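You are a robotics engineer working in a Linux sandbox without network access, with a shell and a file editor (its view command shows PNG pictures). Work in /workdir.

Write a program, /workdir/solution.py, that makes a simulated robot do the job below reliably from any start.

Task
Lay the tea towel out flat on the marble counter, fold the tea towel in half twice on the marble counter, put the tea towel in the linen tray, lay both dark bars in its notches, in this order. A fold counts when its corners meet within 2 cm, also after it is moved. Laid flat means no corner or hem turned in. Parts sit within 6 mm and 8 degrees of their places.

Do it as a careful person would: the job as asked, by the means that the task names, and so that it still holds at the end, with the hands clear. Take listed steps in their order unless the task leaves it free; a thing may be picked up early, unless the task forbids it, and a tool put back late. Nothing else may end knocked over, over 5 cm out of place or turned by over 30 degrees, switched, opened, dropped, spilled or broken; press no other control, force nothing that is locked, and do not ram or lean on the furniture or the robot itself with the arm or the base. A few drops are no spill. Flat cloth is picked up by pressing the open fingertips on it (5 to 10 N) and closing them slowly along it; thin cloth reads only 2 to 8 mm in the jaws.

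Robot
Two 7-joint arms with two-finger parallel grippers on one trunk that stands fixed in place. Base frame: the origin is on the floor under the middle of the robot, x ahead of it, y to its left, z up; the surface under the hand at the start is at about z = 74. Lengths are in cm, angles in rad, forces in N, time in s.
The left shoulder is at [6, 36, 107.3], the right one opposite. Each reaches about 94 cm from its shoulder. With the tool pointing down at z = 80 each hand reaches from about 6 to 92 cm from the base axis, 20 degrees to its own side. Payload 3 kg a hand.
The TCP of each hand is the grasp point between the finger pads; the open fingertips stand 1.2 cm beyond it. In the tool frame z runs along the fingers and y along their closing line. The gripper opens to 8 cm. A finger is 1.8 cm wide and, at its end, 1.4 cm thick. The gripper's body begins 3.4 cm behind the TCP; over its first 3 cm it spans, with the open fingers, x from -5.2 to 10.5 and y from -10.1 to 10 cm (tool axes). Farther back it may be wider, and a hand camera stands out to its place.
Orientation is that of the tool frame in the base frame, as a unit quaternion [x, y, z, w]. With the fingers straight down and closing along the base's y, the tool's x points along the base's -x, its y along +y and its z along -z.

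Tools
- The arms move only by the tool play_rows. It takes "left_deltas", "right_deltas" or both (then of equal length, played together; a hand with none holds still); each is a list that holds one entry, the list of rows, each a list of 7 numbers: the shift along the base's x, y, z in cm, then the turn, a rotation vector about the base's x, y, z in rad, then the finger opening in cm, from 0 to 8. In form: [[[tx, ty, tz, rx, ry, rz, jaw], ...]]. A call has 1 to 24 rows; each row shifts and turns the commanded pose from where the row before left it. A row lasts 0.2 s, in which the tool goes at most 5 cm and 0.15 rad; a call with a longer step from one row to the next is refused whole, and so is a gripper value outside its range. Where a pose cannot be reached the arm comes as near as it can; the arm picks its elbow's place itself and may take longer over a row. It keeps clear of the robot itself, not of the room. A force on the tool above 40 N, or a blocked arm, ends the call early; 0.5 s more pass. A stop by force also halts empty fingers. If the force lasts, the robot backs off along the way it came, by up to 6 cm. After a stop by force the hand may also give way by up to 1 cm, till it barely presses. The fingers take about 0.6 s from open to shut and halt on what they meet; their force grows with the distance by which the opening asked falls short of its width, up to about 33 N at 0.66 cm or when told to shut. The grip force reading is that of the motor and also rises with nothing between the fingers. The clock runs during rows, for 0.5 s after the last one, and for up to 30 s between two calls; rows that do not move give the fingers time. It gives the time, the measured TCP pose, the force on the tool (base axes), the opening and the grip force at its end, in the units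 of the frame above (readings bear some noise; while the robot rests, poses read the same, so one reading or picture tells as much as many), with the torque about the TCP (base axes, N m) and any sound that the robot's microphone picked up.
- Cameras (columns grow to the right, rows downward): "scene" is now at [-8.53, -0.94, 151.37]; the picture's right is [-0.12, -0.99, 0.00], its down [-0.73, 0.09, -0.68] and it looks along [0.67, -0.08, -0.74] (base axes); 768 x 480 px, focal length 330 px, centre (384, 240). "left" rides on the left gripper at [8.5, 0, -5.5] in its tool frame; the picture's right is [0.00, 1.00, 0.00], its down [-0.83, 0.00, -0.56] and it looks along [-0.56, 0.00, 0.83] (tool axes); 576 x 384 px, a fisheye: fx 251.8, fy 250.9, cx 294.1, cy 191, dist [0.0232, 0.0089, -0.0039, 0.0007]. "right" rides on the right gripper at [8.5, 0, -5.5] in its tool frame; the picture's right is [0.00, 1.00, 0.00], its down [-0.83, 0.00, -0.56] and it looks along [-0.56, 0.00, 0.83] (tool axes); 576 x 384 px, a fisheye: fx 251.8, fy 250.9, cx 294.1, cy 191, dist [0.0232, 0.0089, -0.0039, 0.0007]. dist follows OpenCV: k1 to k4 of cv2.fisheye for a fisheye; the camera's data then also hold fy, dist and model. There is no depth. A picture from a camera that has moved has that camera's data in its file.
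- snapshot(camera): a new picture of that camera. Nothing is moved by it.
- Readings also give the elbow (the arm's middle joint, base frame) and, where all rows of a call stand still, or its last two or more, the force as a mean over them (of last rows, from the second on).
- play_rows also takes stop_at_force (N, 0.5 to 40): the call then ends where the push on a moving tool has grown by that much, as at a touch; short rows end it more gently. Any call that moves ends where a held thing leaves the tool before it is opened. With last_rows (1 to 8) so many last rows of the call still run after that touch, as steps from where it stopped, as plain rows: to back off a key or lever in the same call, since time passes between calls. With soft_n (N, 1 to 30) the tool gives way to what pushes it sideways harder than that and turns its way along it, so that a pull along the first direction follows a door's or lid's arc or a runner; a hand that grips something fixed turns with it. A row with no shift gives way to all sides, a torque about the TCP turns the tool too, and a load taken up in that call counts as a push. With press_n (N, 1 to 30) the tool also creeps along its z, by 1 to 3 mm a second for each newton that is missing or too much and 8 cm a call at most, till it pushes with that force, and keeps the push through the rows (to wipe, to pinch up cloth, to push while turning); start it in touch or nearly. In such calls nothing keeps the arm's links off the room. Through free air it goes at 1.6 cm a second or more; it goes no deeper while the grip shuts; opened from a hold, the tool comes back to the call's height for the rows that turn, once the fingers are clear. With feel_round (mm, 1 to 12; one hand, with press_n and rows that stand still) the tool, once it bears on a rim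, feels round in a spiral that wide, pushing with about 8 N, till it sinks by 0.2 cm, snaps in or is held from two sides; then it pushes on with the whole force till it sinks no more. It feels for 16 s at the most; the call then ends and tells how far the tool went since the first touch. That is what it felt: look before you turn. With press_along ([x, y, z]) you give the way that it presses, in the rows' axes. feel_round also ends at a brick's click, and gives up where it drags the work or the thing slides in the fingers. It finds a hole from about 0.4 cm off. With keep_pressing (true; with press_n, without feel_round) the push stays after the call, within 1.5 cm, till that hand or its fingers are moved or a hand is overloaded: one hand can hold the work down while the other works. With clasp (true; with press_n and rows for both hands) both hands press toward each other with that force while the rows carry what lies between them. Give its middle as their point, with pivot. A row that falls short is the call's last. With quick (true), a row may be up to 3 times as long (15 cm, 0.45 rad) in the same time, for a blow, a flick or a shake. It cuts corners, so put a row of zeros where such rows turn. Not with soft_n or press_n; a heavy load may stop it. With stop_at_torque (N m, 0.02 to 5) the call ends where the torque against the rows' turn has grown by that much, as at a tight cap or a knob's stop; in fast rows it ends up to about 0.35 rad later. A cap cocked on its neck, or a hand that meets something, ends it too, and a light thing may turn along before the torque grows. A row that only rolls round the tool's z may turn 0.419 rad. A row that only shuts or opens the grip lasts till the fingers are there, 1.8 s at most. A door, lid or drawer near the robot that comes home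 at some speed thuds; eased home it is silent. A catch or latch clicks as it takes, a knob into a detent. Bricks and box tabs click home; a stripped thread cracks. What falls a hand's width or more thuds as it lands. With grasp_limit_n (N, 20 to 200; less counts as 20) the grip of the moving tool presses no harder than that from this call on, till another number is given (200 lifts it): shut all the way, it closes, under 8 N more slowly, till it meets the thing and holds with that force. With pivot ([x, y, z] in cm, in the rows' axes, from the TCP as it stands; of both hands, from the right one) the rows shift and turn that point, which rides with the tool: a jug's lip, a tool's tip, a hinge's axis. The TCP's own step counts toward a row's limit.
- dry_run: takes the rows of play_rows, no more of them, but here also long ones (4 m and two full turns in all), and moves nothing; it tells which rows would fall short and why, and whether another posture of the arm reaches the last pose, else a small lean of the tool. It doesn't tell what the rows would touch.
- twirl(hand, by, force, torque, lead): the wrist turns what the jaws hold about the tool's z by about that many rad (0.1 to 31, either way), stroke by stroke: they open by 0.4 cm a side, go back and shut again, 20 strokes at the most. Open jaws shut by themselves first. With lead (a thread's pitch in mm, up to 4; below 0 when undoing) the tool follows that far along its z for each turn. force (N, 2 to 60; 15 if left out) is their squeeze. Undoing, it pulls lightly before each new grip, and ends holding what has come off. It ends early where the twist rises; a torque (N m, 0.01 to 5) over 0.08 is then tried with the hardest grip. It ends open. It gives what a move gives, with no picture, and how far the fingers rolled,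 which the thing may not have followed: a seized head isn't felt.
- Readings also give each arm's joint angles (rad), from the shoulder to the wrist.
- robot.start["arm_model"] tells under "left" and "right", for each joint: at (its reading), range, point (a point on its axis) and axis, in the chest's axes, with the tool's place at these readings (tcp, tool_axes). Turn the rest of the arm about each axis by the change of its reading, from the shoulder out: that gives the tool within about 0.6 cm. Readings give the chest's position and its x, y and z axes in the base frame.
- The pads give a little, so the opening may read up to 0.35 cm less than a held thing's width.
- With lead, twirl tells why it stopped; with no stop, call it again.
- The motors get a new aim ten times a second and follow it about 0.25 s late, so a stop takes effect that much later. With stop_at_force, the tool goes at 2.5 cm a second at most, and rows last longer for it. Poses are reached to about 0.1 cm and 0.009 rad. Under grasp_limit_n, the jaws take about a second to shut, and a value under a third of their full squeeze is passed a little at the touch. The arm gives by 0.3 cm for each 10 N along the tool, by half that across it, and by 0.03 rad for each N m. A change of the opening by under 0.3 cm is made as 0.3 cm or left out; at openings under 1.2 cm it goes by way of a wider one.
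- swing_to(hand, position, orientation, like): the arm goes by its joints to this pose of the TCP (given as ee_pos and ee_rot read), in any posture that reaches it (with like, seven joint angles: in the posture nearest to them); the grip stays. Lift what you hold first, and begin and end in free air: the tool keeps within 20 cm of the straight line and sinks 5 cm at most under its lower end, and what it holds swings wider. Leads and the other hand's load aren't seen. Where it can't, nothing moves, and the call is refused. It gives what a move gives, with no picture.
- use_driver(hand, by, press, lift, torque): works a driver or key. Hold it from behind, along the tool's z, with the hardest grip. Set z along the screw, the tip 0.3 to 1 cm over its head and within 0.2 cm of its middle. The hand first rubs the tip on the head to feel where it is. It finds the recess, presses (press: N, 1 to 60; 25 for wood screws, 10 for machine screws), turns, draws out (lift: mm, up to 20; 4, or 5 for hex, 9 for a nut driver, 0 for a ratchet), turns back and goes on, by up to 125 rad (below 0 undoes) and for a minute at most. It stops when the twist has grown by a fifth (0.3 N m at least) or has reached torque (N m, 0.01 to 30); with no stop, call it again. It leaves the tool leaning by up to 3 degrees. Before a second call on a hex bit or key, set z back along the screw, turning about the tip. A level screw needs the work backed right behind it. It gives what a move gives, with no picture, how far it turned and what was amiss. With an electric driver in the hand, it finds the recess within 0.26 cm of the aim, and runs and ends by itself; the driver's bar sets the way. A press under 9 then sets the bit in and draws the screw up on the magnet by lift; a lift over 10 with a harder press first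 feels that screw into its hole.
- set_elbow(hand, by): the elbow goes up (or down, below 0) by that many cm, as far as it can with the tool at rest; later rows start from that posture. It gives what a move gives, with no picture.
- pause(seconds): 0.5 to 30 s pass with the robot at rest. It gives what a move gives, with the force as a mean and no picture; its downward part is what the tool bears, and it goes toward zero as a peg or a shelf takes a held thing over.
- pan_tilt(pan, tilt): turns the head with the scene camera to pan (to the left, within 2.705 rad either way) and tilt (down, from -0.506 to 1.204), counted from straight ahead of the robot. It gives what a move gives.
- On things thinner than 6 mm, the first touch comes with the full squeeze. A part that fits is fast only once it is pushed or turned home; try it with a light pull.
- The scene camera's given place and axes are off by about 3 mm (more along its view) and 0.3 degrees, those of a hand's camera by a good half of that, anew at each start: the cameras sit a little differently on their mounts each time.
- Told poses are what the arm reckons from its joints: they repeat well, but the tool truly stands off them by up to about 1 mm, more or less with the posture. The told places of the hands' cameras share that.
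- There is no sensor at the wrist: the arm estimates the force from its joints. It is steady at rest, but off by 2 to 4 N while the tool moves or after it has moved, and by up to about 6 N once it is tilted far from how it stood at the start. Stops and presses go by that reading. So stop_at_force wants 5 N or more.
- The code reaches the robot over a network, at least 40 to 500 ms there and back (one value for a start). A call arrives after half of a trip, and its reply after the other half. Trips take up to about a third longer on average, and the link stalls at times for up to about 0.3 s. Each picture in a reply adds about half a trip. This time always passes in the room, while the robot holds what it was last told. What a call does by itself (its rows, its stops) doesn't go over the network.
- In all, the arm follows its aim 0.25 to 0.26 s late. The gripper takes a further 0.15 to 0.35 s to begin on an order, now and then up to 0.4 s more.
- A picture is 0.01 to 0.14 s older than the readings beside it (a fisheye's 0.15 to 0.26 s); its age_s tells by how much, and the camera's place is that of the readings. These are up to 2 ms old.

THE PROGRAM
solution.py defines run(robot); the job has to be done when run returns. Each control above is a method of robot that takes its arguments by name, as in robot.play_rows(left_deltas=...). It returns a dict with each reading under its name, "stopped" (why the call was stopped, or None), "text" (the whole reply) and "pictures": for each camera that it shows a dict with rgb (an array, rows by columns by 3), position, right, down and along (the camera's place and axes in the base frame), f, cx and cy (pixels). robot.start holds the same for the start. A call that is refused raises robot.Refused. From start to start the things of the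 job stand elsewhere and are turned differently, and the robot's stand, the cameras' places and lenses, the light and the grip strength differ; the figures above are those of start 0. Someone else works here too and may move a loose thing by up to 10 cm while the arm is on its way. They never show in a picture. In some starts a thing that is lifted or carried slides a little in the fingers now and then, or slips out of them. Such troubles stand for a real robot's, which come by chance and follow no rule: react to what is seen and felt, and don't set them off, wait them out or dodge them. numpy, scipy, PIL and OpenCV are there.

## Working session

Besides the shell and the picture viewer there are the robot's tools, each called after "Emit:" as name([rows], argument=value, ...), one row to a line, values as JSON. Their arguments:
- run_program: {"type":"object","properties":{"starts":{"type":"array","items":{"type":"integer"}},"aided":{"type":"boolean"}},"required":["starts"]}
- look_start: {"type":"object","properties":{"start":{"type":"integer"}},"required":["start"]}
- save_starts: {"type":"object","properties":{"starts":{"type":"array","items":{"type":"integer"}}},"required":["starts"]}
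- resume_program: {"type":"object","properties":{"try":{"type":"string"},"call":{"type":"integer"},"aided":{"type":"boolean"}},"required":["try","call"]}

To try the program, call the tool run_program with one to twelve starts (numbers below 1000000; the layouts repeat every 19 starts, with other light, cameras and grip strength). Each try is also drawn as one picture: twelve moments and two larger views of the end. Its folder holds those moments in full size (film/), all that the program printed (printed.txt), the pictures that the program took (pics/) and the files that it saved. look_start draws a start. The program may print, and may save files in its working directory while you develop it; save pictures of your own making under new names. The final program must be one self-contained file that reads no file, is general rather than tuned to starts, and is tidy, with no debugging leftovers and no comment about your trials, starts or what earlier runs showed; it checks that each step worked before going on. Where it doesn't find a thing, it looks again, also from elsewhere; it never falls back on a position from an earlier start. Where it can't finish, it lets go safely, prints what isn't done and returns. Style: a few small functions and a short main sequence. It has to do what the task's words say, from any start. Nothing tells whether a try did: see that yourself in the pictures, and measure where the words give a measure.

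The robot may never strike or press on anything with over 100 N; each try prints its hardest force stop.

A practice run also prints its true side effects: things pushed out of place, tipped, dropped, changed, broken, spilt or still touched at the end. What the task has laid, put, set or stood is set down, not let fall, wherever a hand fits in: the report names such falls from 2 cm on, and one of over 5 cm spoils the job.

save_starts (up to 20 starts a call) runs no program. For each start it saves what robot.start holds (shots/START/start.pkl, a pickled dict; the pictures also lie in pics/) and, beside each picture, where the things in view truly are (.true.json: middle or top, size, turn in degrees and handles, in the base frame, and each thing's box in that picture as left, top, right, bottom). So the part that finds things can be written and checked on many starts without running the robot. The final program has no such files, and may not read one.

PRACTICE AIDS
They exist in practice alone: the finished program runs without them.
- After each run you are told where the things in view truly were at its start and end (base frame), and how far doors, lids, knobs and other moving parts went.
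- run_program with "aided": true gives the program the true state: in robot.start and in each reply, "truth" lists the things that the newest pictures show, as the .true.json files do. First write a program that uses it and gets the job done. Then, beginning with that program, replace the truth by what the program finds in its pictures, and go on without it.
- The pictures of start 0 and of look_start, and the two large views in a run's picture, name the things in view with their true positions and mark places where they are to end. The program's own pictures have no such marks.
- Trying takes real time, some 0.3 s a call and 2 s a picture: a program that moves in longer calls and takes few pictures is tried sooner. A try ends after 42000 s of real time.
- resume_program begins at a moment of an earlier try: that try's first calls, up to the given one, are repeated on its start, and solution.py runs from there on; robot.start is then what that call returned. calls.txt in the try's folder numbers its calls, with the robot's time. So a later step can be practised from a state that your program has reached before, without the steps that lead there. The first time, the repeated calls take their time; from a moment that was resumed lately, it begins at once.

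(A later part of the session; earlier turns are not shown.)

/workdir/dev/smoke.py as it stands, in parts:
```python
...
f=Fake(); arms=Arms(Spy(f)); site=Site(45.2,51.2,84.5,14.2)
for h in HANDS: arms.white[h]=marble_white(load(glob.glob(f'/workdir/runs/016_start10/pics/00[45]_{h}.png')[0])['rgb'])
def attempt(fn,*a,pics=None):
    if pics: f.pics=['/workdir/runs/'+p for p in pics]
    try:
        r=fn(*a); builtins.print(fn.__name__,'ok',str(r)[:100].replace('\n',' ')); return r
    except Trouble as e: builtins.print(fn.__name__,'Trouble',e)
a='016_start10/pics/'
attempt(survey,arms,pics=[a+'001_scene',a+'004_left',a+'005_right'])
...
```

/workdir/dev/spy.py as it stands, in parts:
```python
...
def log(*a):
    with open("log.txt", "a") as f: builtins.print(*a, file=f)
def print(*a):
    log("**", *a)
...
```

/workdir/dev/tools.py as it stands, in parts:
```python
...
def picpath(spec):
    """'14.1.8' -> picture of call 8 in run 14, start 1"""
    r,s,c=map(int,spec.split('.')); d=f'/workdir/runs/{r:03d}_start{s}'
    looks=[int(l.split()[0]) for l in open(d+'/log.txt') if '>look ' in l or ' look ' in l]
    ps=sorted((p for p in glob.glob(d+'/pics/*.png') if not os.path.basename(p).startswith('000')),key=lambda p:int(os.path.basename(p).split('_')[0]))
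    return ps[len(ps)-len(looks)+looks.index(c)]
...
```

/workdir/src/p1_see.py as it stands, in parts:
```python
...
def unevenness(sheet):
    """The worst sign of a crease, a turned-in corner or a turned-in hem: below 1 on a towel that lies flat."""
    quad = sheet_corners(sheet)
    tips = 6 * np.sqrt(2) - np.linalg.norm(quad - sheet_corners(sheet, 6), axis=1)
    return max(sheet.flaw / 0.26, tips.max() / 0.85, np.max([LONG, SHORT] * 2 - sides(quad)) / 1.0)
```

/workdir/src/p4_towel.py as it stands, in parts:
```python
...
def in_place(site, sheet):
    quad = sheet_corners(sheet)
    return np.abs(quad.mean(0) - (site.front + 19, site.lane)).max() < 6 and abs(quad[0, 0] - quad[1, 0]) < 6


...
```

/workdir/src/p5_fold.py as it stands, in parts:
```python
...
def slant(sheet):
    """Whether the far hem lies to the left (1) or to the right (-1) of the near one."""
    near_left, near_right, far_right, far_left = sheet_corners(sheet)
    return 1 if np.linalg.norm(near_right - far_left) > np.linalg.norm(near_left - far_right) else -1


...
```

```bash
cd /workdir && grep -B4 "lies_flat" runs/042_start10/log.txt | grep "look\|lies_flat" | head -6; cat > /tmp/sm2.py <<'E'
s=open('/workdir/dev/smoke.py').read()
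exec(s[:s.index("a='016_start10")])
import re
n=[int(l.split()[0]) for l in open('/workdir/runs/042_start10/log.txt') if 'overview>view>see_cloth>look' in l]
for k in n[1:4]:
    p=picpath(f'42.10.{k}').replace('/workdir/runs/','')
    cl=attempt(overview,arms,site,pics=[p]); sh=attempt(fit_sheet,cl,site.front)
    if sh:
        builtins.print(k,unevenness(sh),in_place(site,sh),slant(sh))
        attempt(spread_by_hem,arms,site,sh); attempt(fold_once,arms,site,sh)
E
python /tmp/sm2.py; grep "fit_sheet\|spread_by_hem>pinch>grip\|fold_once>pinch>grip" /tmp/log.txt
```

```text
98 [0] spread>overview>view>see_cloth>look left
   lies_flat False sides [40.9,27.9,42.2,31.1] shear 40.36
overview ok <__main__.Cloth object at 0x7f63493a7230>
g ok Sheet(at=<function fit_sheet.<locals>.<lambda> at 0x7f634868cd60>, misfit=np.float64(0.0578897523840
49 1.4840425535389936 True -1
spread_by_hem ok False
fold_once ok None
overview ok <__main__.Cloth object at 0x7f63631a6650>
g Trouble the towel is out of shape
overview ok <__main__.Cloth object at 0x7f6348c6dcd0>
g Trouble the towel is out of shape
   fit_sheet U 1.48 std 0.058 flaw 0.39 tips [0.2,1.1,0.3,0.3] sides [43.9,34.7,45.5,34.3] quad [[45.9,39.7],[45.2,-4.2],[79.8,-7.0],[80.1,38.4]]
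21 [30] attempt>fold_once>pinch>grip L[62.3,36.6,76.2] F[0,0,0] o0.5 R[62.1,-4.1,76.2] F[0,0,0] o0.5
```

Emit:
run_program(starts=[100,101,102,103,105,106], aided=true)

```text
start 100: the program ran to its end; ended at 649 s after 245 calls; force stops 0; side effects: none; picture: runs/043_start100/film.png
truly, at the start (base frame, cm): tea towel middle [70.6, 23.6, 76.0], its own corners [[55.2, 24.0, 74.1], [67.8, 17.2, 74.1], [82.7, 29.5, 74.1], [75.1, 29.5, 75.4]], 21% lying open; marble counter top [75.0, -9.0, 74.0], turned 90.0 degrees; linen tray top [73.5, -47.0, 74.8], turned -90.0 degrees; dark bar middle [50.3, -46.6, 74.8], turned -90.0 degrees; dark bar middle [55.4, -50.1, 74.8], turned 94.0 degrees; mailer leaflet middle [93.9, 4.0, 88.7], turned -86.0 degrees; linen tray middle [73.5, -47.0, 76.3], turned -90.0 degrees
truly, at the end (base frame, cm): tea towel middle [58.1, 29.1, 76.1], its own corners [[67.5, 9.7, 76.0], [54.4, 26.4, 74.2], [63.0, 35.4, 75.1], [55.1, 20.5, 74.1]], 21% lying open; marble counter top [75.0, -9.0, 74.0], turned 90.0 degrees; linen tray top [73.6, -47.0, 74.8], turned -90.0 degrees; dark bar middle [79.6, -47.0, 78.0], turned -90.0 degrees; dark bar middle [67.6, -47.1, 78.0], turned 90.0 degrees; linen tray middle [73.6, -47.0, 76.3], turned -90.0 degrees; hopper lid middle [80.5, -68.3, 74.7], turned -90.0 degrees; copper hopper middle [70.5, -72.8, 76.3], turned -90.0 degrees; wing nut middle [55.0, 47.5, 75.2], turned -120.0 degrees; grounds drawer middle [56.4, -72.8, 76.3], turned -90.0 degrees; thick washer middle [66.5, 48.5, 74.4], turned -90.0 degrees; ring burr middle [79.5, -78.3, 75.1], turned -20.0 degrees; wing nut middle [59.5, 54.5, 75.2], turned -70.0 degrees; pusher block middle [74.0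, 47.5, 75.8], turned -90.0 degrees; thick washer middle [67.5, 55.0, 74.4], turned -90.0 degrees; follower disc middle [78.0, 55.0, 75.8], turned -90.0 degrees
truly, parts that move: blue mailer left front ear turns from 90 (shut) to 0 (open) degrees: -0 at the start, -0 to -0 on the way, -0 at the end; blue mailer left outer wall turns from 90 (shut) to 0 (open) degrees: -0 at the start, -0 to -0 on the way, -0 at the end; blue mailer front wall turns from 90 (shut) to 0 (open) degrees: -0 at the start, -0 to -0 on the way, -0 at the end; blue mailer right front ear turns from 90 (shut) to 0 (open) degrees: -0 at the start, -0 to -0 on the way, -0 at the end; blue mailer right outer wall turns from 90 (shut) to 0 (open) degrees: -0 at the start, -0 to -0 on the way, -0 at the end; blue mailer right wall top turns from 90 (shut) to 0 (open) degrees: -0 at the start, -0 to -0 on the way, -0 at the end; blue mailer right inner wall turns from 90 (shut) to 0 (open) degrees: -0 at the start, -0 to -0 on the way, -0 at the end

start 101: the program ran to its end; ended at 741 s after 332 calls; force stops 0; side effects: none; picture: runs/043_start101/film.png
truly, at the start (base frame, cm): tea towel middle [59.9, 17.5, 75.9], its own corners [[44.7, 15.0, 74.1], [59.5, 10.9, 74.2], [68.0, 27.4, 74.1], [58.7, 15.3, 80.3]], 20% lying open; marble counter top [70.0, -14.0, 74.0], turned 90.0 degrees; linen tray top [68.5, -52.0, 74.8], turned -90.0 degrees; dark bar middle [44.4, -49.2, 74.8], turned -87.0 degrees; dark bar middle [49.7, -51.8, 74.8], turned -95.0 degrees; mailer leaflet middle [86.4, -7.9, 88.7], turned -98.0 degrees; linen tray middle [68.5, -52.0, 76.3], turned -90.0 degrees
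truly, at the end (base frame, cm): tea towel middle [69.4, -53.0, 75.3], its own corners [[58.7, -59.9, 76.1], [58.5, -61.9, 74.9], [58.1, -62.0, 75.0], [58.6, -60.4, 76.3]], 26% lying open; marble counter top [70.0, -14.0, 74.0], turned 90.0 degrees; linen tray top [69.8, -52.0, 74.8], turned -91.0 degrees; dark bar middle [75.8, -52.7, 78.0], turned -91.0 degrees; dark bar middle [63.9, -52.3, 78.0], turned -91.0 degrees; linen tray middle [69.8, -52.0, 76.3], turned -91.0 degrees; hopper lid middle [75.5, -73.3, 74.7], turned -90.0 degrees; copper hopper middle [65.5, -77.8, 76.3], turned -90.0 degrees; wing nut middle [50.0, 42.5, 75.2], turned -120.0 degrees; thick washer middle [61.5, 43.5, 74.4], turned -90.0 degrees; wing nut middle [54.5, 49.5, 75.2], turned -70.0 degrees; grounds drawer middle [51.4, -77.8, 76.3], turned -90.0 degrees; pusher block middle [69.0, 42.5, 75.8], turned -90.0 degrees; ring burr middle [74.5, -83.3, 75.1], turned -20.0 degrees; thick washer middle [62.5, 50.0, 74.4], turned -90.0 degrees; follower disc middle [73.0, 50.0, 75.8], turned -90.0 degrees
truly, parts that move: blue mailer left front ear turns from 90 (shut) to 0 (open) degrees: -0 at the start, -0 to -0 on the way, -0 at the end

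start 102: the program ran to its end; ended at 710 s after 289 calls; force stops 0; side effects: none; picture: runs/043_start102/film.png
truly, at the start (base frame, cm): tea towel middle [57.1, 19.9, 76.0], its own corners [[41.4, 24.2, 74.1], [53.5, 14.0, 74.1], [69.8, 21.6, 74.1], [62.9, 31.0, 74.1]], 24% lying open; marble counter top [60.0, -14.0, 74.0], turned 90.0 degrees; linen tray top [58.5, -52.0, 74.8], turned -90.0 degrees; dark bar middle [34.4, -50.7, 74.8], turned -100.0 degrees; dark bar middle [40.2, -51.5, 74.8], turned -90.0 degrees; mailer leaflet middle [78.5, -10.1, 88.7], turned -98.0 degrees; linen tray middle [58.5, -52.0, 76.3], turned -90.0 degrees
truly, at the end (base frame, cm): tea towel middle [52.6, 8.9, 74.3], its own corners [[37.3, 29.7, 74.1], [34.9, -11.0, 74.1], [69.2, -14.5, 74.1], [68.7, 29.6, 75.2]], 92% lying open; marble counter top [60.0, -14.0, 74.0], turned 90.0 degrees; linen tray top [58.5, -52.0, 74.8], turned -90.0 degrees; dark bar middle [64.4, -52.3, 78.0], turned -90.0 degrees; dark bar middle [52.4, -52.4, 78.0], turned -90.0 degrees; linen tray middle [58.5, -52.0, 76.3], turned -90.0 degrees; hopper lid middle [65.5, -73.3, 74.7], turned -90.0 degrees; copper hopper middle [55.5, -77.8, 76.3], turned -90.0 degrees; wing nut middle [40.0, 42.5, 75.2], turned -120.0 degrees; grounds drawer middle [41.4, -77.8, 76.3], turned -90.0 degrees; thick washer middle [51.5, 43.5, 74.4], turned -90.0 degrees; wing nut middle [44.5, 49.5, 75.2], turned -70.0 degrees; pusher block middle [59.0, 42.5, 75.8], turned -90.0 degrees; thick washer middle [52.5, 50.0, 74.4], turned -90.0 degrees; ring burr middle [64.5, -83.3, 75.1], turned -20.0 degrees; follower disc middle [63.0, 50.0, 75.8], turned -90.0 degrees
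truly, parts that move: blue mailer left front ear turns from 90 (shut) to 0 (open) degrees: -0 at the start, -0 to -0 on the way, -0 at the end; blue mailer front wall turns from 90 (shut) to 0 (open) degrees: 0 at the start, 0 to 0 on the way, 0 at the end

start 103: the program ran to its end; ended at 449 s after 181 calls; force stops 0; side effects: none; picture: runs/043_start103/film.png
truly, at the start (base frame, cm): tea towel middle [64.1, 29.7, 76.4], its own corners [[49.0, 34.8, 74.1], [59.4, 24.3, 74.2], [76.2, 32.4, 74.1], [62.6, 24.4, 78.0]], 20% lying open; marble counter top [70.0, -4.0, 74.0], turned 90.0 degrees; linen tray top [68.5, -42.0, 74.8], turned -90.0 degrees; dark bar middle [44.0, -40.4, 74.8], turned -94.0 degrees; dark bar middle [50.0, -38.5, 74.8], turned -91.0 degrees; linen tray middle [68.5, -42.0, 76.3], turned -90.0 degrees; mailer leaflet middle [83.2, 5.2, 88.7], turned -91.0 degrees; wing nut middle [50.0, 52.5, 75.2], turned -120.0 degrees; thick washer middle [61.5, 53.5, 74.4], turned -90.0 degrees; pusher block middle [69.0, 52.5, 75.8], turned -90.0 degrees; grounds drawer middle [51.4, -67.8, 76.3], turned -90.0 degrees
truly, at the end (base frame, cm): tea towel middle [67.6, -42.1, 75.6], its own corners [[56.6, -50.5, 75.0], [56.6, -50.5, 75.9], [56.8, -49.9, 76.1], [56.8, -50.3, 74.9]], 23% lying open; marble counter top [70.0, -4.0, 74.0], turned 90.0 degrees; linen tray top [68.5, -42.0, 74.8], turned -90.0 degrees; dark bar middle [74.4, -42.0, 78.0], turned -90.0 degrees; dark bar middle [62.4, -42.0, 78.0], turned -90.0 degrees; linen tray middle [68.5, -42.0, 76.3], turned -90.0 degrees; hopper lid middle [75.5, -63.3, 74.7], turned -90.0 degrees; copper hopper middle [65.5, -67.8, 76.3], turned -90.0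 degrees; wing nut middle [50.0, 52.5, 75.2], turned -120.0 degrees; grounds drawer middle [51.4, -67.8, 76.3], turned -90.0 degrees; thick washer middle [61.5, 53.5, 74.4], turned -90.0 degrees; wing nut middle [54.5, 59.5, 75.2], turned -70.0 degrees; ring burr middle [74.5, -73.3, 75.1], turned -20.0 degrees; pusher block middle [69.0, 52.5, 75.8], turned -90.0 degrees; thick washer middle [62.5, 60.0, 74.4], turned -90.0 degrees; follower disc middle [73.0, 60.0, 75.8], turned -90.0 degrees
truly, parts that move: blue mailer left inner wall turns from 90 (shut) to 0 (open) degrees: -0 at the start, -0 to -0 on the way, -0 at the end; blue mailer left outer wall turns from 90 (shut) to 0 (open) degrees: -0 at the start, -0 to -0 on the way, -0 at the end; blue mailer left front ear turns from 90 (shut) to 0 (open) degrees: -0 at the start, -0 to -0 on the way, -0 at the end; blue mailer front wall turns from 90 (shut) to 0 (open) degrees: 0 at the start, 0 to 0 on the way, 0 at the end

start 105: the program ran to its end; ended at 892 s after 353 calls; force stops 0; side effects: none; picture: runs/043_start105/film.png
truly, at the start (base frame, cm): tea towel middle [63.6, 40.9, 75.9], its own corners [[47.8, 39.8, 74.1], [59.6, 34.5, 74.1], [73.6, 47.7, 74.1], [64.0, 47.9, 74.3]], 23% lying open; marble counter top [74.9, 1.0, 74.0], turned 90.0 degrees; linen tray top [73.5, -37.0, 74.8], turned -90.0 degrees; dark bar middle [47.9, -31.1, 74.8], turned -93.0 degrees; dark bar middle [55.3, -25.5, 74.8], turned 82.0 degrees; mailer leaflet middle [92.6, 14.0, 88.7], turned -85.0 degrees; linen tray middle [73.5, -37.0, 76.3], turned -90.0 degrees
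truly, at the end (base frame, cm): tea towel middle [61.0, 35.8, 76.0], its own corners [[58.7, 49.5, 74.1], [57.9, 32.4, 75.2], [53.7, 27.5, 76.0], [56.7, 36.5, 78.1]], 18% lying open; marble counter top [74.9, 1.0, 74.0], turned 90.0 degrees; linen tray top [73.1, -37.0, 74.8], turned -90.0 degrees; dark bar middle [79.1, -36.9, 78.0], turned -90.0 degrees; dark bar middle [67.1, -37.1, 78.0], turned 90.0 degrees; linen tray middle [73.1, -37.0, 76.3], turned -90.0 degrees; hopper lid middle [80.5, -58.3, 74.7], turned -90.0 degrees; copper hopper middle [70.5, -62.8, 76.3], turned -90.0 degrees; wing nut middle [55.0, 57.5, 75.2], turned -120.0 degrees; grounds drawer middle [56.4, -62.8, 76.3], turned -90.0 degrees; thick washer middle [66.5, 58.5, 74.4], turned -90.0 degrees; wing nut middle [59.5, 64.5, 75.2], turned -70.0 degrees; ring burr middle [79.5, -68.3, 75.1], turned -20.0 degrees; pusher block middle [74.0, 57.5, 75.8], turned -90.0 degrees; thick washer middle [67.5, 65.0, 74.4], turned -90.0 degrees; follower disc middle [78.0, 65.0, 75.8], turned -90.0 degrees
truly, parts that move: blue mailer front wall turns from 90 (shut) to 0 (open) degrees: 0 at the start, 0 to 0 on the way, 0 at the end; blue mailer right front ear turns from 90 (shut) to 0 (open) degrees: -0 at the start, -0 to -0 on the way, -0 at the end; blue mailer right outer wall turns from 90 (shut) to 0 (open) degrees: -0 at the start, -0 to -0 on the way, -0 at the end; blue mailer right inner wall turns from 90 (shut) to 0 (open) degrees: -0 at the start, -0 to -0 on the way, -0 at the end

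start 106: the program ran to its end; ended at 332 s after 143 calls; force stops 5, the hardest at 52 N; side effects: none; picture: runs/043_start106/film.png
truly, at the start (base frame, cm): tea towel middle [64.5, 23.9, 76.0], its own corners [[48.5, 22.6, 74.1], [63.2, 17.3, 74.1], [74.0, 31.6, 74.1], [65.2, 24.5, 80.3]], 22% lying open; marble counter top [70.0, -14.0, 74.0], turned 90.0 degrees; linen tray top [68.5, -52.0, 74.8], turned -90.0 degrees; dark bar middle [44.5, -38.0, 74.8], turned 82.0 degrees; dark bar middle [49.6, -50.7, 74.8], turned -90.0 degrees; pusher block middle [69.0, 42.5, 75.8], turned -90.0 degrees; thick washer middle [61.5, 43.5, 74.4], turned -90.0 degrees; linen tray middle [68.5, -52.0, 76.3], turned -90.0 degrees; wing nut middle [50.0, 42.5, 75.2], turned -120.0 degrees
truly, at the end (base frame, cm): tea towel middle [61.5, 8.0, 74.2], its own corners [[46.6, 29.4, 74.1], [45.2, -14.3, 74.2], [80.3, -14.0, 74.7], [75.6, 30.5, 75.5]], 94% lying open; marble counter top [70.0, -14.0, 74.0], turned 90.0 degrees; linen tray top [68.5, -52.0, 74.8], turned -90.0 degrees; dark bar middle [74.6, -52.1, 78.0], turned 90.0 degrees; dark bar middle [62.4, -52.0, 78.0], turned -90.0 degrees; linen tray middle [68.5, -52.0, 76.3], turned -90.0 degrees; hopper lid middle [75.5, -73.3, 74.7], turned -90.0 degrees; copper hopper middle [65.5, -77.8, 76.3], turned -90.0 degrees; wing nut middle [50.0, 42.5, 75.2], turned -120.0 degrees; grounds drawer middle [51.4, -77.8, 76.3], turned -90.0 degrees; thick washer middle [61.5, 43.5, 74.4], turned -90.0 degrees; wing nut middle [54.5, 49.5, 75.2], turned -70.0 degrees; pusher block middle [69.0, 42.5, 75.8], turned -90.0 degrees; ring burr middle [74.5, -83.3, 75.1], turned -20.0 degrees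; thick washer middle [62.5, 50.0, 74.4], turned -90.0 degrees; mailer leaflet middle [93.7, -24.3, 88.7], turned -90.0 degrees
truly, parts that move: blue mailer left front ear turns from 90 (shut) to 0 (open) degrees: -0 at the start, -0 to -0 on the way, -0 at the end; blue mailer front wall turns from 90 (shut) to 0 (open) degrees: 0 at the start, 0 to 0 on the way, 0 at the end; blue mailer right front ear turns from 90 (shut) to 0 (open) degrees: -0 at the start, -0 to -0 on the way, -0 at the end; blue mailer right inner wall turns from 90 (shut) to 0 (open) degrees: -0 at the start, -0 to -0 on the way, -0 at the end
```

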